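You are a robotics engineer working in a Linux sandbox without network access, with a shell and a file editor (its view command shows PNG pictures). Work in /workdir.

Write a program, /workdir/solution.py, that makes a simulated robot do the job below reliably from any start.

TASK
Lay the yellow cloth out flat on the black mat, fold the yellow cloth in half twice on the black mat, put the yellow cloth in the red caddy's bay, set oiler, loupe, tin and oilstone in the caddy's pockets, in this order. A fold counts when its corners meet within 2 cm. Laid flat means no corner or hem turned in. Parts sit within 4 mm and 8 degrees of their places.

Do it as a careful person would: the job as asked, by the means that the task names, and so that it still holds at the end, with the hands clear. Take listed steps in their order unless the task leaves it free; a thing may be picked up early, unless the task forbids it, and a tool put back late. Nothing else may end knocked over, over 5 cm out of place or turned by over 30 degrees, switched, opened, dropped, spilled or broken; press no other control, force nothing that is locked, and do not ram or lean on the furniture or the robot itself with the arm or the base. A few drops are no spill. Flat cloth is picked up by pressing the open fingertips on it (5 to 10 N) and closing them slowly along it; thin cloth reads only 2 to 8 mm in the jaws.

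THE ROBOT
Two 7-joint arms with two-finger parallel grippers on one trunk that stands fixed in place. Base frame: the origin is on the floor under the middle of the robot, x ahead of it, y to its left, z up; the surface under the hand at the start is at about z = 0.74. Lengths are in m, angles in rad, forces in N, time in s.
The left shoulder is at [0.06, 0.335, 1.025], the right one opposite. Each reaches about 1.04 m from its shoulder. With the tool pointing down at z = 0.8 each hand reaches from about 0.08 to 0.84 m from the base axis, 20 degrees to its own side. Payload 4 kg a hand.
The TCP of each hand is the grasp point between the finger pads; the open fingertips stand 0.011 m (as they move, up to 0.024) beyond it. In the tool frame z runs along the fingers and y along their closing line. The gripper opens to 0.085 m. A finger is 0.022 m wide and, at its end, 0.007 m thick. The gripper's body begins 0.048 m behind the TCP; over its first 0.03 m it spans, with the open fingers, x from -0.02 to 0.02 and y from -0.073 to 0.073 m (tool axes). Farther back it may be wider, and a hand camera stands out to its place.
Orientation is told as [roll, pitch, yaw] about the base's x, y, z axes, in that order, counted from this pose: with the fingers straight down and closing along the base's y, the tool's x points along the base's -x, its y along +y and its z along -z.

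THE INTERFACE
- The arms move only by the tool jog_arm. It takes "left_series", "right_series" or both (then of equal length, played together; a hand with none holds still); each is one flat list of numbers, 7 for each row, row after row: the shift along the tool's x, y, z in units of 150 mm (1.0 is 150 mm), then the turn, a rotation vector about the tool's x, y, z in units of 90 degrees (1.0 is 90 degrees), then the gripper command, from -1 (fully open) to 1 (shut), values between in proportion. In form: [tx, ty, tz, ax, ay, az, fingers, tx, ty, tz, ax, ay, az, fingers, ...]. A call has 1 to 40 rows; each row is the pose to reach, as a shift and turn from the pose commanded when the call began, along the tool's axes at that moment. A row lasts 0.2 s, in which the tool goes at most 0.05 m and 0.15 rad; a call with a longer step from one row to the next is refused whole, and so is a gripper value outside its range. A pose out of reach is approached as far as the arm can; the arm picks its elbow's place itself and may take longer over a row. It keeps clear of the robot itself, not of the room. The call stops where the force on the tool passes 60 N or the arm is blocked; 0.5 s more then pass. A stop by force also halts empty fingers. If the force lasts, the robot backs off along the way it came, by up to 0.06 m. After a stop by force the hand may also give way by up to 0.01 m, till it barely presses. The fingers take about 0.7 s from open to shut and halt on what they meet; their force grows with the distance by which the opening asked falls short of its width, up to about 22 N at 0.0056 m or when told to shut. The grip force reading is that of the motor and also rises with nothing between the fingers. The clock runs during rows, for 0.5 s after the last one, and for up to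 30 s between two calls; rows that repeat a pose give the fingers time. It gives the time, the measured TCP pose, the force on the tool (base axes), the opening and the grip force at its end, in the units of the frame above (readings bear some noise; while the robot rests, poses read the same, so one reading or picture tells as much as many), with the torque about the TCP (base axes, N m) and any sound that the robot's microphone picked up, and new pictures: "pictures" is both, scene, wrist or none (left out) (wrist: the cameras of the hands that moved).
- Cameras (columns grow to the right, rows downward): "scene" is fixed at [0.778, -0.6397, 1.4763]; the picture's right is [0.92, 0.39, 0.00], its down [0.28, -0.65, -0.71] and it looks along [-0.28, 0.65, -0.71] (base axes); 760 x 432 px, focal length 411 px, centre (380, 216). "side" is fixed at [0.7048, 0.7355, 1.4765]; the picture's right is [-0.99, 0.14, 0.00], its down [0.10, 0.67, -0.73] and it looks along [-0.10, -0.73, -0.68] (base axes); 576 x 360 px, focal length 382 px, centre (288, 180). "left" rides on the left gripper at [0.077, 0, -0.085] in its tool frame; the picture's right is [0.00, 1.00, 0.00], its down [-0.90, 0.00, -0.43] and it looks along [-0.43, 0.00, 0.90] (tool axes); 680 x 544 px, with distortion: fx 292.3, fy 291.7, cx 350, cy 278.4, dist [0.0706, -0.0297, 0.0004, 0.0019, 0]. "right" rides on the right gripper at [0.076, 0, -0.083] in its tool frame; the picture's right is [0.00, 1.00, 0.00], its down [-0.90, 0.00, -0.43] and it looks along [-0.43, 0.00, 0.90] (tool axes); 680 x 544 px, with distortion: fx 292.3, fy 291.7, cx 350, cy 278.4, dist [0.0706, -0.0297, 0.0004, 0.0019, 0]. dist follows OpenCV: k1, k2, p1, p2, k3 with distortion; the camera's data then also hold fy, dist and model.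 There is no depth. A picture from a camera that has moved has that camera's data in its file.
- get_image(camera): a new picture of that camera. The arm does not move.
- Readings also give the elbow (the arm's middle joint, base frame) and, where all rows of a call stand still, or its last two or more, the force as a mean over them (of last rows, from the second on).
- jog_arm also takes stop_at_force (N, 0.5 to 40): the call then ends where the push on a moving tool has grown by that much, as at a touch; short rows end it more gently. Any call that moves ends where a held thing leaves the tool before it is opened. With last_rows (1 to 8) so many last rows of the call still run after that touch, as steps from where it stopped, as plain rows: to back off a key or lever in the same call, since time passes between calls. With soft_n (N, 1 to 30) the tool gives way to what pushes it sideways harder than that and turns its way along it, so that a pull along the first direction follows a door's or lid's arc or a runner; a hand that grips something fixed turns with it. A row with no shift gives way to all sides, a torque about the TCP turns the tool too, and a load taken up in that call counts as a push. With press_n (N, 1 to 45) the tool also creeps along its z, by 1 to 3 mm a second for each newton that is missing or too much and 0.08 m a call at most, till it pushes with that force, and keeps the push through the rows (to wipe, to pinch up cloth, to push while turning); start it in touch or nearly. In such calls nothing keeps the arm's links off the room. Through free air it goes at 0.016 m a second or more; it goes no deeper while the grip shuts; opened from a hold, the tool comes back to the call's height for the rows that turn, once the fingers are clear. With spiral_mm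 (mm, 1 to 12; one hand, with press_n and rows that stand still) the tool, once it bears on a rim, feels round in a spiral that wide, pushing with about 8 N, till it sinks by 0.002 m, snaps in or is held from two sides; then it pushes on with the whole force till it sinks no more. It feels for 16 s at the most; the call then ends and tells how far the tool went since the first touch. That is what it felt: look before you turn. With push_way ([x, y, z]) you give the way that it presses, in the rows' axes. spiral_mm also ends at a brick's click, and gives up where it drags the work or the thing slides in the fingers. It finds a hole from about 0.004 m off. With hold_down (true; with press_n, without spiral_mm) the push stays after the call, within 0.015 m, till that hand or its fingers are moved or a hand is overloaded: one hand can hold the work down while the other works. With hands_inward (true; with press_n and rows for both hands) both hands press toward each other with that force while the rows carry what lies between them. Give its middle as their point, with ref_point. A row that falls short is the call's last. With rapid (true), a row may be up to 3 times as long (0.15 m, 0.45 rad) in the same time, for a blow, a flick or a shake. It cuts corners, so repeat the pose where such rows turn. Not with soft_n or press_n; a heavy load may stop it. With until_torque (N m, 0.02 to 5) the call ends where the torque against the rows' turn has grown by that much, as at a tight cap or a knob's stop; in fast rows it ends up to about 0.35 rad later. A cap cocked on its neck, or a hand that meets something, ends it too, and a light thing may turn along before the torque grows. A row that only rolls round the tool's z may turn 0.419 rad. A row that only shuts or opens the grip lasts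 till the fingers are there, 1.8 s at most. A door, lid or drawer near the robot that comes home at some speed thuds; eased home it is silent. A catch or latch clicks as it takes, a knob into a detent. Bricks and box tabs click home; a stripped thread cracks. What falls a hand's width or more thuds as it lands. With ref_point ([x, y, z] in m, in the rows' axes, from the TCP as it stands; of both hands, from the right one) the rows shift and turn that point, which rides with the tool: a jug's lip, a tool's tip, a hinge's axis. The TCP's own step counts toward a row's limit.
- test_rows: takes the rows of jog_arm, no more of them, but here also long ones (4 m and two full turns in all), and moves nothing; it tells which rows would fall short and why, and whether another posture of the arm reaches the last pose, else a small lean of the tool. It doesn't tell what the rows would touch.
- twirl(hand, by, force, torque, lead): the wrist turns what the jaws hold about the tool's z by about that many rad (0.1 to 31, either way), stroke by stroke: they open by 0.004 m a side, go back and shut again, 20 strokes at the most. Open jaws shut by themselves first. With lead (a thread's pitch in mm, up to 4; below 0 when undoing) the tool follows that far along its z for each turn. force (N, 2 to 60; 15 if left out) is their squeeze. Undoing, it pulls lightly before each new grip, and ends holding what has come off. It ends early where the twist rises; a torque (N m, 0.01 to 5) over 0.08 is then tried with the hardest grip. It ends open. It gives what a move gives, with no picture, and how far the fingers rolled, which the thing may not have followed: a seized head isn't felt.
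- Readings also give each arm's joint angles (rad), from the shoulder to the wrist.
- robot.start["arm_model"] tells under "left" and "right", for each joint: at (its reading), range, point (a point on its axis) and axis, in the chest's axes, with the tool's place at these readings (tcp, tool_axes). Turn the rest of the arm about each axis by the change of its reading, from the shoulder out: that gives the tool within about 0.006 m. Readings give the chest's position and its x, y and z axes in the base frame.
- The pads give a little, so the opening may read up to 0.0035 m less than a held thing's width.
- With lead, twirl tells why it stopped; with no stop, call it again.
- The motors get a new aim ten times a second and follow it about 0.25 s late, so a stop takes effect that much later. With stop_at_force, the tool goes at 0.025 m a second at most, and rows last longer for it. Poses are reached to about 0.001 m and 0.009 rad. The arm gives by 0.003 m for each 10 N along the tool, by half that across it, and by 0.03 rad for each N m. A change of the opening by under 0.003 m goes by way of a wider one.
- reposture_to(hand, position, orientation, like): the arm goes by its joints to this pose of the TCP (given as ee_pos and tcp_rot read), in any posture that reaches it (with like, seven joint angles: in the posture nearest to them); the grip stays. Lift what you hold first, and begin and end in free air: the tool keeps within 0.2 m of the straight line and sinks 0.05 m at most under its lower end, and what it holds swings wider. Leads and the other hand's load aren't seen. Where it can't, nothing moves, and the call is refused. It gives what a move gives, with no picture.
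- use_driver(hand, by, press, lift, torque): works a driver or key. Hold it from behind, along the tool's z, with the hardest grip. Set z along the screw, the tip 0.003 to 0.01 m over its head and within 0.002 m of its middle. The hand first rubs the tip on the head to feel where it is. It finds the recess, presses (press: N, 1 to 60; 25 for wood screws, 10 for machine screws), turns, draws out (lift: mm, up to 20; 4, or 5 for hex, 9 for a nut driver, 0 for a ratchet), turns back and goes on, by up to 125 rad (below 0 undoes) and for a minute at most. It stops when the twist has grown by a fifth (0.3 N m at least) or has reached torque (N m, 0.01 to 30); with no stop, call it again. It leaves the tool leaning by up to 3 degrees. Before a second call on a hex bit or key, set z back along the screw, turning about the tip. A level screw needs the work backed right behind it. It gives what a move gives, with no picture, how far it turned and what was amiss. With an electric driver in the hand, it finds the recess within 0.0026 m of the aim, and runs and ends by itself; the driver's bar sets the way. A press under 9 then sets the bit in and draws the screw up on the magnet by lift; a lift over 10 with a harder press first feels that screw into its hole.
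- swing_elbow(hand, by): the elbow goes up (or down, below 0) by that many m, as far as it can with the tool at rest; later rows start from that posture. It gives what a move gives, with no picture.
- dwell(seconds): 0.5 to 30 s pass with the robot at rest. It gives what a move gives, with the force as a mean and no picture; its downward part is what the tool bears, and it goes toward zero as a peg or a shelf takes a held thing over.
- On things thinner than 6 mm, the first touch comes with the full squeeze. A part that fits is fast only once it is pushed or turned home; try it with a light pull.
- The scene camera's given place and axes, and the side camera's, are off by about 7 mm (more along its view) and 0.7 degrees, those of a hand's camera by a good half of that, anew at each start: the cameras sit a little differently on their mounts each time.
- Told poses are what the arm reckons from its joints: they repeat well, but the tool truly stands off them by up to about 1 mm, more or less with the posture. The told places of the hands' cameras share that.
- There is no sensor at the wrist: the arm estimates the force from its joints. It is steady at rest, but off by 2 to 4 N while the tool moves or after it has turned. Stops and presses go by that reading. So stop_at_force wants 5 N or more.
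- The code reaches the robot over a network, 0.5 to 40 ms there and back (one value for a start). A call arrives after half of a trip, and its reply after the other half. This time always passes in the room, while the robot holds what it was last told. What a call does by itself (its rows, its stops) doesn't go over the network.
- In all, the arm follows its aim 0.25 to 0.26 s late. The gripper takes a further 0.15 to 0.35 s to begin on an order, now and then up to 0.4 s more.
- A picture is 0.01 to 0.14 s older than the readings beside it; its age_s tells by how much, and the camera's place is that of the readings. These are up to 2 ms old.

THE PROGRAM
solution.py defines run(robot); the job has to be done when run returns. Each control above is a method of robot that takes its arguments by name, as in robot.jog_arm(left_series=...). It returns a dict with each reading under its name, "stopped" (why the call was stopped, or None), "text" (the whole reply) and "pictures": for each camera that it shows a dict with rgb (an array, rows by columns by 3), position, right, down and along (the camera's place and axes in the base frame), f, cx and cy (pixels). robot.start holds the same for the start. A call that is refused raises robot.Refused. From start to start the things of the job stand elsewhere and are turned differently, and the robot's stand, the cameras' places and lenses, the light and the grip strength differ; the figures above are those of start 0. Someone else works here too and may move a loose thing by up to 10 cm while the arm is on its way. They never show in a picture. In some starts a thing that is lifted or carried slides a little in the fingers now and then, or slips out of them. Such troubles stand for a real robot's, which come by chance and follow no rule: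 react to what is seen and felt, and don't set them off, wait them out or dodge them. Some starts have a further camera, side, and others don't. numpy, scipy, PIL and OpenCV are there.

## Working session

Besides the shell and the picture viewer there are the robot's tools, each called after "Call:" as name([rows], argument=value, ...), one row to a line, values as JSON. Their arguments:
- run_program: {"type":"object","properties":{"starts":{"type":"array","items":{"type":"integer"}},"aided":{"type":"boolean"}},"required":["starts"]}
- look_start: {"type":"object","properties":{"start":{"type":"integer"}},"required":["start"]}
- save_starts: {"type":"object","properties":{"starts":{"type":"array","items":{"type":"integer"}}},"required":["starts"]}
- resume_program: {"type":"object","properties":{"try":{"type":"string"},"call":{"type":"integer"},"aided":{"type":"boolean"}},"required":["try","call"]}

Start 0 reads:
time: 0.0
left_ee_pos: [0.4278, 0.171, 1.0703]
left_tcp_rot: [0.0, -0.004, 0.002]
left_ft_force: [0.0, 0.0, 0.0]
left_torque: [0.0, 0.0, 0.0]
left_finger_gap: 0.0852
left_grasp_force: 0.1
left_joint angles: [-0.079, 0.276, -0.644, 1.517, 0.168, 1.403, 2.566]
left_elbow: [0.17, 0.3449, 1.4311]
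right_ee_pos: [0.5106, -0.2769, 1.0044]
right_tcp_rot: [0.0, 0.0, 0.0]
right_ft_force: [0.0, 0.0, 0.0]
right_torque: [0.0, 0.0, 0.0]
right_finger_gap: 0.0852
right_grasp_force: 0.1
right_joint angles: [-0.485, 0.562, -0.986, 1.497, 0.475, 1.337, 2.601]
right_elbow: [0.251, -0.4401, 1.384]
chest position: [0.0001, 0.0001, 1.0248]
chest axes: [[1.0, 0.0, 0.0], [0.0, 1.0, 0.0], [0.0, 0.0, 1.0]]
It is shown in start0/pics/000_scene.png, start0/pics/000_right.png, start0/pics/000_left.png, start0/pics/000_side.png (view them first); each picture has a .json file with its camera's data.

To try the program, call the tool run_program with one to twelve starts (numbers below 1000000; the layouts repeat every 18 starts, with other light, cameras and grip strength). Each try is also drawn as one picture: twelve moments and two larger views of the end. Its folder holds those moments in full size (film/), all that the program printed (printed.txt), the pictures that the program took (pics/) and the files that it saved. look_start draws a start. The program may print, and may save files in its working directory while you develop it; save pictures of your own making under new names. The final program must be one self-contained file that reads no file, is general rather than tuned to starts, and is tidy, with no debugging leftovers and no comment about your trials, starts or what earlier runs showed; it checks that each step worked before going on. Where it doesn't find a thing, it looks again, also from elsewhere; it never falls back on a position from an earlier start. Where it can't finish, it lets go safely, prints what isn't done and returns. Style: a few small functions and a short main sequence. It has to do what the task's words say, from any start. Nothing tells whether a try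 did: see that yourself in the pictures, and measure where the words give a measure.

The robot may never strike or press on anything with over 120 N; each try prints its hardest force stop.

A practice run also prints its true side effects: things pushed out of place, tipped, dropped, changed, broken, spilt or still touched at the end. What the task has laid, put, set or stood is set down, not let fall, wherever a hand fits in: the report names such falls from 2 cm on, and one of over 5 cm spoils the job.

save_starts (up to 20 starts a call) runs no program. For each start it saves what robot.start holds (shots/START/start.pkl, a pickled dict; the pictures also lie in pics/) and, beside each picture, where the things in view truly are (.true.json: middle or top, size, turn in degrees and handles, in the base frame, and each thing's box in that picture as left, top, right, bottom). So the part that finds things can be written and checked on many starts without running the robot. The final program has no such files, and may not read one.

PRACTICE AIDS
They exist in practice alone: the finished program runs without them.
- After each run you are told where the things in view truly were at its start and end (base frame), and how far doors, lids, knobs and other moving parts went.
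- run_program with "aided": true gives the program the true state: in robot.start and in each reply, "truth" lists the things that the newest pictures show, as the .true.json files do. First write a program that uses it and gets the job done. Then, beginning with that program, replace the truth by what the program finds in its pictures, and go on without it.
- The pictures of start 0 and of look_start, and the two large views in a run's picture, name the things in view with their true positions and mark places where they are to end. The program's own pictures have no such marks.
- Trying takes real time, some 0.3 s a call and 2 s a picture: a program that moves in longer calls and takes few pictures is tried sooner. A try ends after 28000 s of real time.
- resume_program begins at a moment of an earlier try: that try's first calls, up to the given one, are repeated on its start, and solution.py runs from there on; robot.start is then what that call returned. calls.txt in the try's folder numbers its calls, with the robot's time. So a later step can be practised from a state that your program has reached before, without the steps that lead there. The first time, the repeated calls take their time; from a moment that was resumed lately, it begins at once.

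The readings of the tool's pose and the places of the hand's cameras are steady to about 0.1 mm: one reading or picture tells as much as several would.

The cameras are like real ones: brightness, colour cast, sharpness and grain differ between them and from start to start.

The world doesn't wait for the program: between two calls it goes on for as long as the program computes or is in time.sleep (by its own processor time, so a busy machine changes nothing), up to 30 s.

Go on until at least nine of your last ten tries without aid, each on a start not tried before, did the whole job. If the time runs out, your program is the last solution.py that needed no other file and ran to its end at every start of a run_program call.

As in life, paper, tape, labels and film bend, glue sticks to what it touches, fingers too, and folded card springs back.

```bash
cd /workdir; ls -laR . | head -50; for f in start0/pics/*.json; do echo $f; cat $f; echo; done; nproc; free -g; python3 -c "import cv2, scipy, numpy; print(cv2.__version__, scipy.__version__, numpy.__version__)"
```

```text
.:
total 16
drwxr-xr-x  4 agent agent 4096 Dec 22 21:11 .
drwxr-xr-x 22 root  root  4096 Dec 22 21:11 ..
drwxr-xr-x  2 agent agent 4096 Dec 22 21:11 pics
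drwxr-xr-x  3 agent agent 4096 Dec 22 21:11 start0

./pics:
total 8
drwxr-xr-x 2 agent agent 4096 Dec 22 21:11 .
drwxr-xr-x 4 agent agent 4096 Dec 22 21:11 ..

./start0:
total 12
drwxr-xr-x 3 agent agent 4096 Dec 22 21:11 .
drwxr-xr-x 4 agent agent 4096 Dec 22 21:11 ..
drwxr-xr-x 2 agent agent 4096 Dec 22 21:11 pics

./start0/pics:
total 1588
drwxr-xr-x 2 agent agent   4096 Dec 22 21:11 .
drwxr-xr-x 3 agent agent   4096 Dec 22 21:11 ..
-rw-r--r-- 1 agent agent    273 Jan  1  1970 000_left.json
-rw-r--r-- 1 agent agent 497405 Jan  1  1970 000_left.png
-rw-r--r-- 1 agent agent    271 Jan  1  1970 000_right.json
-rw-r--r-- 1 agent agent 403517 Jan  1  1970 000_right.png
-rw-r--r-- 1 agent agent    196 Jan  1  1970 000_scene.json
-rw-r--r-- 1 agent agent 419926 Jan  1  1970 000_scene.png
-rw-r--r-- 1 agent agent    196 Jan  1  1970 000_side.json
-rw-r--r-- 1 agent agent 271805 Jan  1  1970 000_side.png
start0/pics/000_left.json
{"position": [0.3506, 0.1703, 1.1552], "right": [-0.0005, 1.0, -0.0005], "down": [0.902, 0.0007, 0.4317], "along": [0.4317, -0.0003, -0.902], "f": 292.3, "cx": 350.0, "cy": 278.4, "fy": 291.7, "dist": [0.0706, -0.0297, 0.0004, 0.0019, 0], "model": "radial", "age_s": 0.078}
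start0/pics/000_right.json
{"position": [0.4341, -0.2772, 1.0883], "right": [0.0016, 1.0, 0.0002], "down": [0.9028, -0.0015, 0.43], "along": [0.43, -0.0005, -0.9028], "f": 292.3, "cx": 350.0, "cy": 278.4, "fy": 291.7, "dist": [0.0706, -0.0297, 0.0004, 0.0019, 0], "model": "radial", "age_s": 0.104}
start0/pics/000_scene.json
{"position": [0.778, -0.6397, 1.4763], "right": [0.9198, 0.3923, 0.0], "down": [0.2774, -0.6503, -0.7072], "along": [-0.2775, 0.6505, -0.707], "f": 410.7, "cx": 380.0, "cy": 216.0, "age_s": 0.082}
start0/pics/000_side.json
{"position": [0.7048, 0.7355, 1.4765], "right": [-0.99, 0.1408, 0.0], "down": [0.0955, 0.6717, -0.7346], "along": [-0.1034, -0.7273, -0.6785], "f": 382.0, "cx": 288.0, "cy": 180.0, "age_s": 0.095}
2
               total        used        free      shared  buff/cache   available
Mem:               3           0           3           0           0           3
Swap:              0           0           0
4.12.0 1.16.1 2.3.5
```

View /workdir/start0/pics/000_scene.png

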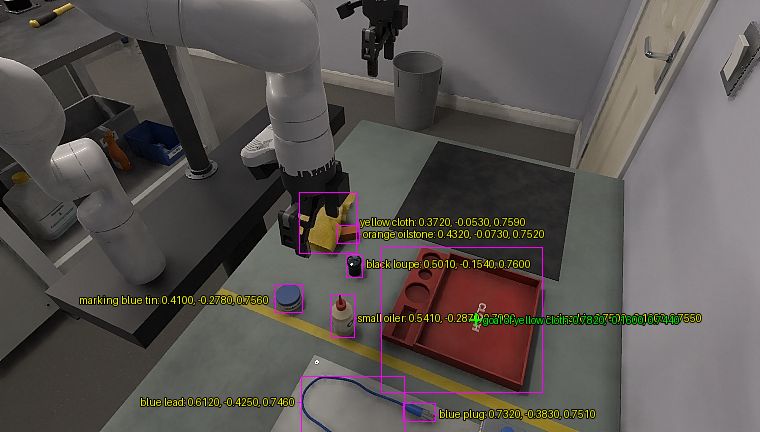

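View /workdir/start0/pics/000_right.png

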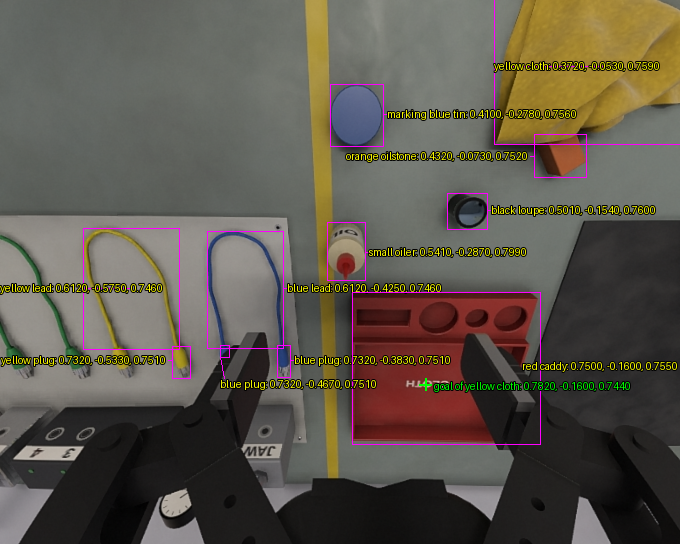

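View /workdir/start0/pics/000_left.png

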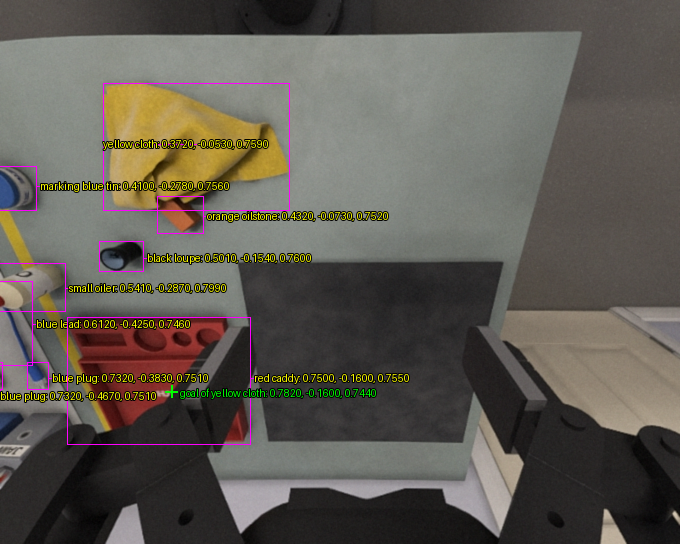

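View /workdir/start0/pics/000_side.png

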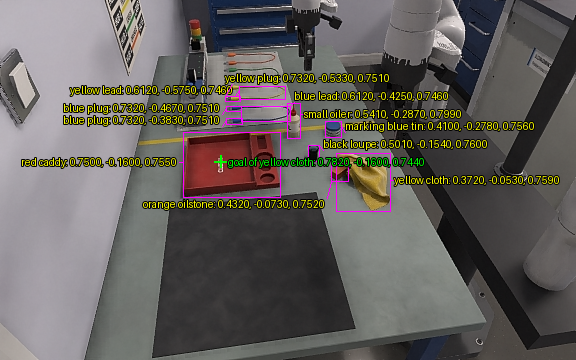

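Call:
save_starts(starts=[0,1,2,3,4,5,6,7,8,9,10,11,12,13,14,15,16,17,18,19])

```text
shots/0: start.pkl, pics/000_scene.true.json, pics/000_right.true.json, pics/000_left.true.json, pics/000_side.true.json
shots/1: start.pkl, pics/000_scene.true.json, pics/000_right.true.json, pics/000_left.true.json, pics/000_side.true.json
shots/2: start.pkl, pics/000_scene.true.json, pics/000_right.true.json, pics/000_left.true.json, pics/000_side.true.json
shots/3: start.pkl, pics/000_scene.true.json, pics/000_right.true.json, pics/000_left.true.json, pics/000_side.true.json
shots/4: start.pkl, pics/000_scene.true.json, pics/000_right.true.json, pics/000_left.true.json, pics/000_side.true.json
shots/5: start.pkl, pics/000_scene.true.json, pics/000_right.true.json, pics/000_left.true.json, pics/000_side.true.json
shots/6: start.pkl, pics/000_scene.true.json, pics/000_right.true.json, pics/000_left.true.json, pics/000_side.true.json
shots/7: start.pkl, pics/000_scene.true.json, pics/000_right.true.json, pics/000_left.true.json, pics/000_side.true.json
shots/8: start.pkl, pics/000_scene.true.json, pics/000_right.true.json, pics/000_left.true.json, pics/000_side.true.json
shots/9: start.pkl, pics/000_scene.true.json, pics/000_right.true.json, pics/000_left.true.json, pics/000_side.true.json
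shots/10: start.pkl, pics/000_scene.true.json, pics/000_right.true.json, pics/000_left.true.json, pics/000_side.true.json
shots/11: start.pkl, pics/000_scene.true.json, pics/000_right.true.json, pics/000_left.true.json, pics/000_side.true.json
shots/12: start.pkl, pics/000_scene.true.json, pics/000_right.true.json, pics/000_left.true.json, pics/000_side.true.json
shots/13: start.pkl, pics/000_scene.true.json, pics/000_right.true.json, pics/000_left.true.json, pics/000_side.true.json
shots/14: start.pkl, pics/000_scene.true.json, pics/000_right.true.json, pics/000_left.true.json, pics/000_side.true.json
shots/15: start.pkl, pics/000_scene.true.json, pics/000_right.true.json, pics/000_left.true.json, pics/000_side.true.json
shots/16: start.pkl, pics/000_scene.true.json, pics/000_right.true.json, pics/000_left.true.json, pics/000_side.true.json
shots/17: start.pkl, pics/000_scene.true.json, pics/000_right.true.json, pics/000_left.true.json, pics/000_side.true.json
shots/18: start.pkl, pics/000_scene.true.json, pics/000_right.true.json, pics/000_left.true.json, pics/000_side.true.json
shots/19: start.pkl, pics/000_scene.true.json, pics/000_right.true.json, pics/000_left.true.json, pics/000_side.true.json
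```

```bash
cd /workdir; ls -R shots/0 shots/1; cat shots/0/pics/000_scene.true.json; echo; python3 -c "
import pickle
d=pickle.load(open('shots/0/start.pkl','rb'))
for k,v in d.items():
    if k=='pictures':
        for c,p in v.items(): print(c,{a:(b if a!='rgb' else b.shape) for a,b in p.items()})
    else: print(k,v)
"
```

```text
shots/0:
pics
start.pkl

shots/0/pics:
000_left.json
000_left.png
000_left.true.json
000_right.json
000_right.png
000_right.true.json
000_scene.json
000_scene.png
000_scene.true.json
000_side.json
000_side.png
000_side.true.json

shots/1:
pics
start.pkl

shots/1/pics:
000_left.json
000_left.png
000_left.true.json
000_right.json
000_right.png
000_right.true.json
000_scene.json
000_scene.png
000_scene.true.json
000_side.json
000_side.png
000_side.true.json
{"time_s": 0.0, "things": [{"name": "yellow cloth", "centre": [0.372, -0.053, 0.759], "corners": [[0.335, 0.066, 0.755], [0.306, -0.125, 0.741], [0.431, -0.136, 0.764], [0.391, 0.084, 0.741]], "top_z": 0.795, "own_corners": [[0.306, -0.125, 0.741], [0.327, -0.022, 0.741], [0.391, 0.084, 0.741], [0.299, -0.117, 0.743]], "lies_open": 0.28, "box": [299, 192, 356, 253]}, {"name": "black mat", "top": [0.72, 0.195, 0.743], "size": [0.396, 0.396], "yaw": -90.0}, {"name": "red caddy's bay", "top": [0.782, -0.16, 0.744], "size": [0.232, 0.192], "yaw": -90.0}, {"name": "black loupe", "centre": [0.501, -0.154, 0.76], "size": [0.033, 0.033, 0.04], "yaw": -86.0, "tilt": 0, "foot_top_z": [0.74, 0.78], "box": [346, 255, 362, 277]}, {"name": "small oiler", "centre": [0.541, -0.287, 0.799], "size": [0.04, 0.04, 0.118], "yaw": -167.0, "tilt": 0, "foot_top_z": [0.74, 0.858], "box": [331, 294, 354, 337]}, {"name": "marking blue tin", "centre": [0.41, -0.278, 0.756], "size": [0.05, 0.05, 0.032], "yaw": -1.0,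 "tilt": 0, "foot_top_z": [0.74, 0.772], "box": [275, 284, 302, 312]}, {"name": "orange oilstone", "centre": [0.432, -0.073, 0.752], "size": [0.07, 0.025, 0.025], "yaw": -144.0, "tilt": 0, "foot_top_z": [0.74, 0.765], "box": [337, 225, 359, 243]}, {"name": "blue lead", "centre": [0.612, -0.425, 0.746], "corners": [[0.546, -0.398, 0.745], [0.545, -0.453, 0.745], [0.705, -0.467, 0.751], [0.705, -0.383, 0.751]], "top_z": 0.751, "box": [301, 376, 404, 432]}, {"name": "blue plug", "centre": [0.732, -0.383, 0.751], "size": [0.015, 0.015, 0.055], "yaw": -90.0, "tilt": 90, "foot_top_z": [0.743, 0.759], "box": [403, 403, 435, 421]}, {"name": "red caddy", "centre": [0.75, -0.16, 0.755], "size": [0.24, 0.264, 0.03], "yaw": -90.0, "tilt": 0, "foot_top_z": [0.74, 0.77], "box": [381, 247, 542, 392]}, {"name": "blue plug", "centre": [0.732, -0.467, 0.751], "size": [0.015, 0.015, 0.055], "yaw": -90.0, "tilt": 90, "foot_top_z": [0.743, 0.758]}, {"name": "yellow lead", "centre": [0.612, -0.575, 0.746], "corners": [[0.543, -0.553, 0.745], [0.545, -0.602, 0.745], [0.705, -0.617, 0.751], [0.705, -0.533, 0.751]], "top_z": 0.751}, {"name": "yellow plug", "centre": [0.732, -0.533, 0.751], "size": [0.015, 0.015, 0.055], "yaw": -90.0, "tilt": 90, "foot_top_z": [0.743, 0.758]}]}
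stopped None
text time: 0.0
left_ee_pos: [0.4278, 0.171, 1.0703]
left_tcp_rot: [0.0, -0.004, 0.002]
left_ft_force: [0.0, 0.0, 0.0]
left_torque: [0.0, 0.0, 0.0]
left_finger_gap: 0.0852
left_grasp_force: 0.1
left_joint angles: [-0.079, 0.276, -0.644, 1.517, 0.168, 1.403, 2.566]
left_elbow: [0.17, 0.3449, 1.4311]
right_ee_pos: [0.5106, -0.2769, 1.0044]
right_tcp_rot: [0.0, 0.0, 0.0]
right_ft_force: [0.0, 0.0, 0.0]
right_torque: [0.0, 0.0, 0.0]
right_finger_gap: 0.0852
right_grasp_force: 0.1
right_joint angles: [-0.485, 0.562, -0.986, 1.497, 0.475, 1.337, 2.601]
right_elbow: [0.251, -0.4401, 1.384]
chest position: [0.0001, 0.0001, 1.0248]
chest axes: [[1.0, 0.0, 0.0], [0.0, 1.0, 0.0], [0.0, 0.0, 1.0]]
time 0.0
left_ee_pos [0.4278, 0.171, 1.0703]
left_tcp_rot [0.0, -0.004, 0.002]
left_ft_force [0.0, 0.0, 0.0]
left_torque [0.0, 0.0, 0.0]
left_finger_gap 0.0852
left_grasp_force 0.1
left_joint angles [-0.079, 0.276, -0.644, 1.517, 0.168, 1.403, 2.566]
left_elbow [0.17, 0.3449, 1.4311]
right_ee_pos [0.5106, -0.2769, 1.0044]
right_tcp_rot [0.0, 0.0, 0.0]
right_ft_force [0.0, 0.0, 0.0]
right_torque [0.0, 0.0, 0.0]
right_finger_gap 0.0852
right_grasp_force 0.1
right_joint angles [-0.485, 0.562, -0.986, 1.497, 0.475, 1.337, 2.601]
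right_elbow [0.251, -0.4401, 1.384]
chest position [0.0001, 0.0001, 1.0248]
chest axes [[1.0, 0.0, 0.0], [0.0, 1.0, 0.0], [0.0, 0.0, 1.0]]
scene {'position': array([ 0.778 , -0.6397,  1.4763]), 'right': array([0.9198, 0.3923, 0.    ]), 'down': array([ 0.2774, -0.6503, -0.7072]), 'along': array([-0.2775,  0.6505, -0.707 ]), 'f': 410.7, 'cx': 380.0, 'cy': 216.0, 'age_s': 0.082, 'rgb': (432, 760, 3)}
right {'position': array([ 0.4341, -0.2772,  1.0883]), 'right': array([1.6e-03, 1.0e+00, 2.0e-04]), 'down': array([ 0.9028, -0.0015,  0.43  ]), 'along': array([ 4.300e-01, -5.000e-04, -9.028e-01]), 'f': 292.3, 'cx': 350.0, 'cy': 278.4, 'fy': 291.7, 'dist': array([ 0.0706, -0.0297,  0.0004,  0.0019,  0.    ]), 'model': 'radial', 'age_s': 0.104, 'rgb': (544, 680, 3)}
left {'position': array([0.3506, 0.1703, 1.1552]), 'right': array([-5.e-04,  1.e+00, -5.e-04]), 'down': array([9.020e-01, 7.000e-04, 4.317e-01]), 'along': array([ 4.317e-01, -3.000e-04, -9.020e-01]), 'f': 292.3, 'cx': 350.0, 'cy': 278.4, 'fy': 291.7, 'dist': array([ 0.0706, -0.0297,  0.0004,  0.0019,  0.    ]), 'model': 'radial', 'age_s': 0.078, 'rgb': (544, 680, 3)}
side {'position': array([0.7048, 0.7355, 1.4765]), 'right': array([-0.99  ,  0.1408,  0.    ]), 'down': array([ 0.0955,  0.6717, -0.7346]), 'along': array([-0.1034, -0.7273, -0.6785]), 'f': 382.0, 'cx': 288.0, 'cy': 180.0, 'age_s': 0.095, 'rgb': (360, 576, 3)}
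arm_model {'left': {'at': [-0.07889, 0.27559, -0.6442, 1.51634, 0.16755, 1.40237, 2.56528], 'range': [[-3.05433, 3.05433], [-2.19911, 2.19911], [-3.05433, 3.05433], [0.03491, 2.53073], [-3.05433, 3.05433], [-2.04204, 2.04204], [-3.05433, 3.05433]], 'point': [[0.06, 0.33, -0.1284], [0.0596, 0.3354, 0.0], [0.1161, 0.3462, 0.2024], [0.1699, 0.3454, 0.4059], [0.3392, 0.2282, 0.3726], [0.4268, 0.1713, 0.3551], [0.4272, 0.1711, 0.1877]], 'axis': [[0.0, 0.0, -1.0], [-0.0787, 0.9969, 0.0], [0.2712, 0.0214, 0.9623], [0.5131, 0.8426, -0.1634], [0.8279, -0.5361, -0.1649], [0.5437, 0.8393, 0.0011], [0.0029, -0.0005, -1.0]], 'slides': [False, False, False, False, False, False, False], 'tcp': [0.4276, 0.171, 0.0456], 'tool_axes': [[-1.0, -0.0015, -0.0029], [-0.0015, 1.0, -0.0006], [0.0029, -0.0005, -1.0]]}, 'right': {'at': [-0.4852, 0.56235, -0.98611, 1.49697, 0.47473, 1.33692, 2.60106], 'range': [[-3.05433, 3.05433], [-2.19911, 2.19911], [-3.05433, 3.05433], [0.03491, 2.53073], [-3.05433, 3.05433], [-2.04204, 2.04204], [-3.05433, 3.05433]], 'point': [[0.06, -0.33, -0.1284], [0.0575, -0.3348, 0.0], [0.1537, -0.3927, 0.178], [0.2506, -0.4398, 0.3588], [0.4222, -0.3303, 0.3135], [0.5105, -0.2772, 0.289], [0.5105, -0.277, 0.1215]], 'axis': [[0.0, 0.0, 1.0], [0.4663, 0.8846, 0.0], [-0.4716, 0.2486, -0.846], [-0.3668, 0.8172, 0.4446], [-0.8345, -0.5002, 0.2311], [-0.5142, 0.8577, -0.0002], [-0.0006, -0.0001, 1.0]], 'slides': [False, False, False, False, False, False, False], 'tcp': [0.5106, -0.277, -0.0205], 'tool_axes': [[-1.0, 0.0004, -0.0006], [0.0004, 1.0, 0.0001], [0.0006, 0.0001, -1.0]]}}
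```

```bash
cd /workdir; cat > summ.py <<'E'
import json,glob,pickle,sys
for s in range(20):
    th={}
    for f in glob.glob(f'shots/{s}/pics/*.true.json'):
        for t in json.load(open(f))['things']: th[t['name']]=t
    d=pickle.load(open(f'shots/{s}/start.pkl','rb'))
    print('---',s,list(d['pictures']),d['left_ee_pos'],d['right_ee_pos'],d['chest position'], d['pictures']['scene']['position'])
    for n,t in th.items():
        if 'lead' in n or 'plug' in n: continue
        print('  ',n,t.get('centre',t.get('top')),t.get('size'),t.get('yaw'),t.get('tilt'),t.get('own_corners',''),t.get('lies_open',''),t.get('top_z',''))
E
python3 summ.py
```

```text
--- 0 ['scene', 'right', 'left', 'side'] [0.4278, 0.171, 1.0703] [0.5106, -0.2769, 1.0044] [0.0001, 0.0001, 1.0248] [ 0.778  -0.6397  1.4763]
   yellow cloth [0.372, -0.053, 0.759] None None None [[0.306, -0.125, 0.741], [0.327, -0.022, 0.741], [0.391, 0.084, 0.741], [0.299, -0.117, 0.743]] 0.28 0.795
   black mat [0.72, 0.195, 0.743] [0.396, 0.396] -90.0 None   
   red caddy's bay [0.782, -0.16, 0.744] [0.232, 0.192] -90.0 None   
   black loupe [0.501, -0.154, 0.76] [0.033, 0.033, 0.04] -86.0 0   
   small oiler [0.541, -0.287, 0.799] [0.04, 0.04, 0.118] -167.0 0   
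   marking blue tin [0.41, -0.278, 0.756] [0.05, 0.05, 0.032] -1.0 0   
   orange oilstone [0.432, -0.073, 0.752] [0.07, 0.025, 0.025] -144.0 0   
   red caddy [0.75, -0.16, 0.755] [0.24, 0.264, 0.03] -90.0 0   
--- 1 ['scene', 'right', 'left', 'side'] [0.5331, 0.1059, 0.9957] [0.5571, -0.2954, 0.9886] [0.0001, 0.0001, 1.0248] [0.8666 0.4631 1.5535]
   yellow cloth [0.387, -0.197, 0.756] None None None [[0.313, -0.264, 0.741], [0.369, -0.156, 0.741], [0.421, -0.118, 0.762], [0.328, -0.276, 0.744]] 0.25 0.787
   black mat [0.67, 0.095, 0.743] [0.396, 0.396] -90.0 None   
   red caddy's bay [0.732, -0.26, 0.744] [0.232, 0.192] -90.0 None   
   black loupe [0.413, -0.075, 0.76] [0.033, 0.033, 0.04] -11.0 0   
   small oiler [0.525, -0.432, 0.799] [0.04, 0.04, 0.118] 89.0 0   
   marking blue tin [0.468, -0.208, 0.756] [0.05, 0.05, 0.032] -169.0 0   
   orange oilstone [0.483, -0.337, 0.752] [0.07, 0.025, 0.025] 46.0 0   
   red caddy [0.7, -0.26, 0.755] [0.24, 0.264, 0.03] -90.0 0   
--- 2 ['scene', 'right', 'left', 'side'] [0.5228, 0.1493, 0.989] [0.4867, -0.2422, 1.0061] [0.0, -0.0, 1.0247] [ 0.8164 -1.015   1.6068]
   yellow cloth [0.334, -0.142, 0.759] None None None [[0.244, -0.186, 0.741], [0.286, -0.104, 0.741], [0.374, -0.102, 0.798], [0.284, -0.217, 0.747]] 0.23 0.804
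   black mat [0.67, 0.145, 0.743] [0.396, 0.396] -90.0 None   
   red caddy's bay [0.732, -0.21, 0.744] [0.232, 0.192] -90.0 None   
   black loupe [0.393, -0.063, 0.76] [0.033, 0.033, 0.04] 61.0 0   
   small oiler [0.48, -0.301, 0.799] [0.04, 0.04, 0.118] 100.0 0   
   marking blue tin [0.507, -0.151, 0.756] [0.05, 0.05, 0.032] 82.0 0   
   orange oilstone [0.417, -0.225, 0.752] [0.07, 0.025, 0.025] -25.0 0   
   red caddy [0.7, -0.21, 0.755] [0.24, 0.264, 0.03] -90.0 0   
--- 3 ['scene', 'right', 'left', 'side'] [0.5342, 0.0987, 0.9819] [0.4897, -0.2361, 1.0714] [0.0, -0.0001, 1.025] [ 0.8457 -0.5604  1.6363]
   yellow cloth [0.337, -0.179, 0.756] None None None [[0.263, -0.23, 0.741], [0.301, -0.14, 0.741], [0.37, -0.068, 0.761], [0.303, -0.265, 0.741]] 0.25 0.793
   black mat [0.72, 0.095, 0.743] [0.396, 0.396] -90.0 None   
   red caddy's bay [0.782, -0.26, 0.744] [0.232, 0.192] -90.0 None   
   black loupe [0.528, -0.195, 0.76] [0.033, 0.033, 0.04] -29.0 0   
   small oiler [0.474, -0.399, 0.799] [0.04, 0.04, 0.118] 82.0 0   
   marking blue tin [0.449, -0.262, 0.756] [0.05, 0.05, 0.032] -29.0 0   
   orange oilstone [0.459, -0.115, 0.752] [0.07, 0.025, 0.025] -27.0 0   
   red caddy [0.75, -0.26, 0.755] [0.24, 0.264, 0.03] -90.0 0   
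--- 4 ['scene', 'right', 'left', 'side'] [0.4129, 0.2024, 1.0862] [0.5181, -0.163, 1.0081] [-0.0, -0.0001, 1.0249] [0.6681 0.8469 1.4032]
   yellow cloth [0.44, -0.102, 0.763] None None None [[0.375, -0.172, 0.746], [0.403, -0.075, 0.741], [0.476, -0.055, 0.747], [0.424, -0.202, 0.749]] 0.2 0.836
   black mat [0.72, 0.195, 0.743] [0.396, 0.396] -90.0 None   
   red caddy's bay [0.782, -0.16, 0.744] [0.232, 0.192] -90.0 None   
   black loupe [0.497, -0.034, 0.76] [0.033, 0.033, 0.04] -74.0 0   
   small oiler [0.387, -0.301, 0.799] [0.04, 0.04, 0.118] -36.0 0   
   marking blue tin [0.549, -0.114, 0.756] [0.05, 0.05, 0.032] 63.0 0   
   orange oilstone [0.384, -0.004, 0.752] [0.07, 0.025, 0.025] -59.0 0   
   red caddy [0.75, -0.16, 0.755] [0.24, 0.264, 0.03] -90.0 0   
--- 5 ['scene', 'right', 'left', 'side'] [0.4378, 0.1402, 1.0783] [0.504, -0.2047, 0.9972] [-0.0, -0.0, 1.0247] [0.79   0.5756 1.5738]
   yellow cloth [0.45, -0.132, 0.758] None None None [[0.361, -0.167, 0.741], [0.409, -0.091, 0.741], [0.519, -0.039, 0.743], [0.396, -0.17, 0.742]] 0.24 0.799
   black mat [0.72, 0.195, 0.743] [0.396, 0.396] -90.0 None   
   red caddy's bay [0.782, -0.16, 0.744] [0.232, 0.192] -90.0 None   
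   black loupe [0.476, -0.024, 0.76] [0.033, 0.033, 0.04] 109.0 0   
   small oiler [0.556, -0.087, 0.799] [0.04, 0.04, 0.118] 7.0 0   
   marking blue tin [0.432, -0.285, 0.756] [0.05, 0.05, 0.032] 38.0 0   
   orange oilstone [0.699, -0.329, 0.752] [0.07, 0.025, 0.025] -23.0 0   
   red caddy [0.75, -0.16, 0.755] [0.24, 0.264, 0.03] -90.0 0   
--- 6 ['scene', 'right', 'left', 'side'] [0.4736, 0.2663, 1.039] [0.5025, -0.2067, 0.9828] [-0.0001, 0.0, 1.0247] [ 0.8197 -0.5257  1.5498]
   yellow cloth [0.417, -0.085, 0.758] None None None [[0.355, -0.151, 0.741], [0.395, -0.045, 0.741], [0.444, -0.044, 0.78], [0.365, -0.158, 0.743]] 0.23 0.794
   black mat [0.72, 0.245, 0.743] [0.396, 0.396] -90.0 None   
   red caddy's bay [0.782, -0.11, 0.744] [0.232, 0.192] -90.0 None   
   black loupe [0.451, 0.103, 0.76] [0.033, 0.033, 0.04] -88.0 0   
   small oiler [0.48, -0.075, 0.799] [0.04, 0.04, 0.118] 11.0 0   
   marking blue tin [0.571, -0.212, 0.756] [0.05, 0.05, 0.032] -98.0 0   
   orange oilstone [0.567, -0.019, 0.752] [0.07, 0.025, 0.025] -36.0 0   
   red caddy [0.75, -0.11, 0.755] [0.24, 0.264, 0.03] -90.0 0   
--- 7 ['scene', 'right', 'left', 'side'] [0.5108, 0.1856, 1.0088] [0.5422, -0.3158, 0.9779] [-0.0001, 0.0003, 1.0248] [0.8532 0.547  1.5829]
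   yellow cloth [0.344, -0.173, 0.757] None None None [[0.271, -0.233, 0.741], [0.3, -0.135, 0.741], [0.358, -0.042, 0.741], [0.314, -0.217, 0.742]] 0.26 0.792
   black mat [0.67, 0.145, 0.743] [0.396, 0.396] -90.0 None   
   red caddy's bay [0.732, -0.21, 0.744] [0.232, 0.192] -90.0 None   
   black loupe [0.477, -0.125, 0.76] [0.033, 0.033, 0.04] -107.0 0   
   small oiler [0.412, -0.244, 0.799] [0.04, 0.04, 0.118] 134.0 0   
   marking blue tin [0.389, 0.031, 0.756] [0.05, 0.05, 0.032] 131.0 0   
   orange oilstone [0.525, -0.311, 0.752] [0.07, 0.025, 0.025] 108.0 0   
   red caddy [0.7, -0.21, 0.755] [0.24, 0.264, 0.03] -90.0 0   
--- 8 ['scene', 'right', 'left', 'side'] [0.4523, 0.082, 1.052] [0.4646, -0.2835, 1.0609] [-0.0, -0.0001, 1.0247] [0.7989 0.8007 1.8054]
   yellow cloth [0.43, -0.202, 0.757] None None None [[0.357, -0.255, 0.74], [0.36, -0.185, 0.741], [0.487, -0.177, 0.741], [0.448, -0.279, 0.756]] 0.28 0.795
   black mat [0.67, 0.045, 0.743] [0.396, 0.396] -90.0 None   
   red caddy's bay [0.732, -0.31, 0.744] [0.232, 0.192] -90.0 None   
   black loupe [0.504, -0.301, 0.76] [0.033, 0.033, 0.04] -127.0 0   
   small oiler [0.506, -0.379, 0.799] [0.04, 0.04, 0.118] 106.0 0   
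   marking blue tin [0.339, -0.17, 0.757] [0.05, 0.05, 0.032] -19.0 2   
   orange oilstone [0.347, -0.284, 0.753] [0.07, 0.025, 0.025] 60.0 1   
   red caddy [0.7, -0.31, 0.755] [0.24, 0.264, 0.03] -90.0 0   
--- 9 ['scene', 'right', 'left', 'side'] [0.5266, 0.1343, 1.0227] [0.5757, -0.3851, 0.9842] [0.0, -0.0002, 1.0249] [0.5578 0.7051 1.5004]
   yellow cloth [0.379, -0.13, 0.755] None None None [[0.304, -0.185, 0.741], [0.339, -0.092, 0.741], [0.421, -0.088, 0.771], [0.358, -0.227, 0.743]] 0.24 0.792
   black mat [0.72, 0.095, 0.743] [0.396, 0.396] -90.0 None   
   red caddy's bay [0.782, -0.26, 0.744] [0.232, 0.192] -90.0 None   
   black loupe [0.479, 0.055, 0.76] [0.033, 0.033, 0.04] -4.0 0   
   small oiler [0.398, -0.283, 0.799] [0.04, 0.04, 0.118] 116.0 0   
   marking blue tin [0.54, -0.157, 0.756] [0.05, 0.05, 0.032] 31.0 0   
   orange oilstone [0.525, -0.259, 0.752] [0.07, 0.025, 0.025] 44.0 0   
   red caddy [0.75, -0.26, 0.755] [0.24, 0.264, 0.03] -90.0 0   
--- 10 ['scene', 'right', 'left', 'side'] [0.3745, 0.0389, 1.0172] [0.5576, -0.4023, 1.0121] [0.0, -0.0001, 1.0248] [0.7529 0.5051 1.6013]
   yellow cloth [0.409, -0.223, 0.755] None None None [[0.346, -0.279, 0.741], [0.377, -0.17, 0.741], [0.416, -0.092, 0.757], [0.388, -0.239, 0.763]] 0.25 0.785
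   black mat [0.72, 0.045, 0.743] [0.396, 0.396] -90.0 None   
   red caddy's bay [0.782, -0.31, 0.744] [0.232, 0.192] -90.0 None   
   black loupe [0.56, -0.207, 0.76] [0.033, 0.033, 0.04] -164.0 0   
   small oiler [0.518, -0.422, 0.799] [0.04, 0.04, 0.118] -11.0 0   
   marking blue tin [0.447, -0.137, 0.756] [0.05, 0.05, 0.032] 132.0 0   
   orange oilstone [0.529, -0.295, 0.752] [0.07, 0.025, 0.025] 117.0 0   
   red caddy [0.75, -0.31, 0.755] [0.24, 0.264, 0.03] -90.0 0   
--- 11 ['scene', 'right', 'left', 'side'] [0.4287, 0.1666, 1.0614] [0.4857, -0.2442, 1.0696] [-0.0001, 0.0001, 1.0249] [ 0.8017 -0.5789  1.5418]
   yellow cloth [0.393, -0.125, 0.758] None None None [[0.315, -0.175, 0.741], [0.37, -0.07, 0.741], [0.437, -0.071, 0.75], [0.369, -0.164, 0.742]] 0.23 0.798
   black mat [0.72, 0.195, 0.743] [0.396, 0.396] -90.0 None   
   red caddy's bay [0.782, -0.16, 0.744] [0.232, 0.192] -90.0 None   
   black loupe [0.536, -0.071, 0.76] [0.033, 0.033, 0.04] -142.0 0   
   small oiler [0.52, -0.268, 0.799] [0.04, 0.04, 0.118] 79.0 0   
   marking blue tin [0.63, -0.327, 0.756] [0.05, 0.05, 0.032] -1.0 0   
   orange oilstone [0.556, -0.188, 0.752] [0.07, 0.025, 0.025] 179.0 0   
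   red caddy [0.75, -0.16, 0.755] [0.24, 0.264, 0.03] -90.0 0   
--- 12 ['scene', 'right', 'left', 'side'] [0.3734, -0.048, 1.0414] [0.4291, -0.5631, 1.0873] [-0.0001, -0.0001, 1.025] [0.7822 0.3488 1.944 ]
   yellow cloth [0.379, -0.676, 0.765] None None None [[0.319, -0.703, 0.741], [0.355, -0.625, 0.741], [0.404, -0.618, 0.784], [0.318, -0.728, 0.743]] 0.22 0.799
   black mat [0.67, -0.355, 0.743] [0.396, 0.396] -90.0 None   
   red caddy's bay [0.732, -0.71, 0.744] [0.232, 0.192] -90.0 None   
   black loupe [0.391, -0.594, 0.76] [0.033, 0.033, 0.04] -40.0 0   
   small oiler [0.386, -0.829, 0.799] [0.04, 0.04, 0.118] 84.0 0   
   marking blue tin [0.505, -0.611, 0.756] [0.05, 0.05, 0.032] 117.0 0   
   orange oilstone [0.421, -0.702, 0.752] [0.07, 0.025, 0.025] -179.0 0   
   red caddy [0.7, -0.71, 0.755] [0.24, 0.264, 0.03] -90.0 0   
--- 13 ['scene', 'right', 'left', 'side'] [0.5123, 0.1806, 0.9804] [0.5518, -0.2973, 0.9813] [0.0002, -0.0, 1.0247] [ 0.4627 -1.3559  1.8628]
   yellow cloth [0.314, -0.14, 0.76] None None None [[0.217, -0.176, 0.741], [0.268, -0.093, 0.741], [0.365, -0.067, 0.741], [0.307, -0.218, 0.762]] 0.23 0.806
   black mat [0.67, 0.145, 0.743] [0.396, 0.396] -90.0 None   
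   red caddy's bay [0.732, -0.21, 0.744] [0.232, 0.192] -90.0 None   
   black loupe [0.513, -0.33, 0.76] [0.033, 0.033, 0.04] -19.0 0   
   small oiler [0.484, -0.193, 0.799] [0.04, 0.04, 0.118] 30.0 0   
   marking blue tin [0.355, -0.02, 0.756] [0.05, 0.05, 0.032] -70.0 0   
   orange oilstone [0.417, -0.31, 0.752] [0.07, 0.025, 0.025] -154.0 0   
   red caddy [0.7, -0.21, 0.755] [0.24, 0.264, 0.03] -90.0 0   
--- 14 ['scene', 'right', 'left', 'side'] [0.5249, 0.1392, 0.9891] [0.408, -0.2122, 1.0846] [-0.0001, -0.0001, 1.0248] [ 0.7965 -0.5861  1.6132]
   yellow cloth [0.397, -0.173, 0.759] None None None [[0.308, -0.206, 0.741], [0.352, -0.119, 0.744], [0.445, -0.121, 0.744], [0.361, -0.208, 0.742]] 0.23 0.809
   black mat [0.72, 0.095, 0.743] [0.396, 0.396] -90.0 None   
   red caddy's bay [0.782, -0.26, 0.744] [0.232, 0.192] -90.0 None   
   black loupe [0.442, -0.276, 0.76] [0.033, 0.033, 0.04] 171.0 0   
   small oiler [0.568, -0.306, 0.799] [0.04, 0.04, 0.118] 81.0 0   
   marking blue tin [0.44, -0.363, 0.756] [0.05, 0.05, 0.032] -64.0 0   
   orange oilstone [0.524, -0.23, 0.752] [0.07, 0.025, 0.025] -129.0 0   
--- 15 ['scene', 'right', 'left', 'side'] [0.5069, 0.1959, 0.9902] [0.506, -0.1973, 1.0313] [-0.0, -0.0, 1.0247] [0.8532 1.0468 1.6041]
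   yellow cloth [0.35, -0.057, 0.756] None None None [[0.268, -0.088, 0.741], [0.335, -0.007, 0.741], [0.388, -0.027, 0.777], [0.31, -0.157, 0.742]] 0.25 0.791
   black mat [0.67, 0.195, 0.743] [0.396, 0.396] -90.0 None   
   red caddy's bay [0.732, -0.16, 0.744] [0.232, 0.192] -90.0 None   
   black loupe [0.272, -0.116, 0.76] [0.033, 0.033, 0.04] 148.0 0   
   small oiler [0.511, -0.274, 0.799] [0.04, 0.04, 0.118] -48.0 0   
   marking blue tin [0.49, -0.125, 0.756] [0.05, 0.05, 0.032] -164.0 0   
   orange oilstone [0.419, -0.019, 0.752] [0.07, 0.025, 0.025] -60.0 0   
   red caddy [0.7, -0.16, 0.755] [0.24, 0.264, 0.03] -90.0 0   
--- 16 ['scene', 'right', 'left', 'side'] [0.4326, 0.1554, 1.0723] [0.4252, -0.1735, 1.0833] [-0.0, 0.0001, 1.0247] [ 0.8727 -0.5524  1.548 ]
   yellow cloth [0.395, -0.125, 0.76] None None None [[0.307, -0.175, 0.741], [0.362, -0.078, 0.741], [0.443, -0.043, 0.792], [0.338, -0.154, 0.742]] 0.24 0.794
   black mat [0.72, 0.195, 0.743] [0.396, 0.396] -90.0 None   
   red caddy's bay [0.782, -0.16, 0.744] [0.232, 0.192] -90.0 None   
   black loupe [0.515, -0.321, 0.76] [0.033, 0.033, 0.04] -103.0 0   
   small oiler [0.483, -0.163, 0.799] [0.04, 0.04, 0.118] -166.0 0   
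   marking blue tin [0.451, -0.048, 0.756] [0.05, 0.05, 0.032] 23.0 0   
   orange oilstone [0.55, -0.078, 0.752] [0.07, 0.025, 0.025] -78.0 0   
--- 17 ['scene', 'right', 'left', 'side'] [0.5023, 0.2072, 0.9895] [0.5224, -0.3471, 1.0119] [-0.0, -0.0, 1.0249] [0.7806 0.5396 1.6165]
   yellow cloth [0.42, -0.213, 0.761] None None None [[0.353, -0.276, 0.741], [0.368, -0.197, 0.741], [0.455, -0.15, 0.767], [0.416, -0.289, 0.787]] 0.22 0.809
   black mat [0.72, 0.145, 0.743] [0.396, 0.396] -90.0 None   
   red caddy's bay [0.782, -0.21, 0.744] [0.232, 0.192] -90.0 None   
   black loupe [0.324, -0.191, 0.76] [0.033, 0.033, 0.04] 128.0 0   
   small oiler [0.445, -0.358, 0.799] [0.04, 0.04, 0.118] 45.0 0   
   marking blue tin [0.524, -0.263, 0.756] [0.05, 0.05, 0.032] 178.0 0   
   orange oilstone [0.484, -0.149, 0.752] [0.07, 0.025, 0.025] 42.0 0   
   red caddy [0.75, -0.21, 0.755] [0.24, 0.264, 0.03] -90.0 0   
--- 18 ['scene', 'right', 'left', 'side'] [0.5055, 0.1992, 0.9906] [0.4768, -0.2609, 1.0337] [-0.0, 0.0001, 1.0246] [ 0.734  -0.6514  1.4735]
   yellow cloth [0.372, -0.053, 0.759] None None None [[0.306, -0.125, 0.741], [0.327, -0.022, 0.741], [0.391, 0.085, 0.741], [0.299, -0.117, 0.743]] 0.28 0.795
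   black mat [0.72, 0.195, 0.743] [0.396, 0.396] -90.0 None   
   red caddy's bay [0.782, -0.16, 0.744] [0.232, 0.192] -90.0 None   
   black loupe [0.501, -0.154, 0.76] [0.033, 0.033, 0.04] -86.0 0   
   small oiler [0.541, -0.287, 0.799] [0.04, 0.04, 0.118] -167.0 0   
   marking blue tin [0.41, -0.278, 0.756] [0.05, 0.05, 0.032] -1.0 0   
   orange oilstone [0.432, -0.073, 0.752] [0.07, 0.025, 0.025] -144.0 0   
   red caddy [0.75, -0.16, 0.755] [0.24, 0.264, 0.03] -90.0 0   
--- 19 ['scene', 'right', 'left', 'side'] [0.4428, 0.1252, 1.0544] [0.5038, -0.373, 1.0087] [0.0, 0.0, 1.0249] [0.8327 0.3773 1.6299]
   yellow cloth [0.387, -0.197, 0.756] None None None [[0.313, -0.264, 0.741], [0.369, -0.156, 0.741], [0.421, -0.118, 0.762], [0.328, -0.276, 0.744]] 0.25 0.787
   black mat [0.67, 0.095, 0.743] [0.396, 0.396] -90.0 None   
   red caddy's bay [0.732, -0.26, 0.744] [0.232, 0.192] -90.0 None   
   black loupe [0.413, -0.075, 0.76] [0.033, 0.033, 0.04] -11.0 0   
   small oiler [0.525, -0.432, 0.799] [0.04, 0.04, 0.118] 89.0 0   
   marking blue tin [0.468, -0.208, 0.756] [0.05, 0.05, 0.032] -169.0 0   
   orange oilstone [0.483, -0.337, 0.752] [0.07, 0.025, 0.025] 46.0 0   
   red caddy [0.7, -0.26, 0.755] [0.24, 0.264, 0.03] -90.0 0   
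```

```bash
cd /workdir; python3 -c "
import pickle,numpy as np,cv2
for name,cam in (('L','left'),('S','scene')):
  ims=[]
  for s in range(20):
    d=pickle.load(open(f'shots/{s}/start.pkl','rb'))
    im=d['pictures'][cam]['rgb'][...,::-1].copy()
    im=cv2.resize(im,(400,320) if cam=='left' else (480,273))
    cv2.putText(im,str(s),(5,20),0,0.7,(0,255,0),2)
    ims.append(im)
  n=5 if cam=='left' else 4
  cv2.imwrite(f'pics/m{name}.png',np.vstack([np.hstack(ims[i:i+n]) for i in range(0,20,n)]))
"
```

```text
(no output)
```

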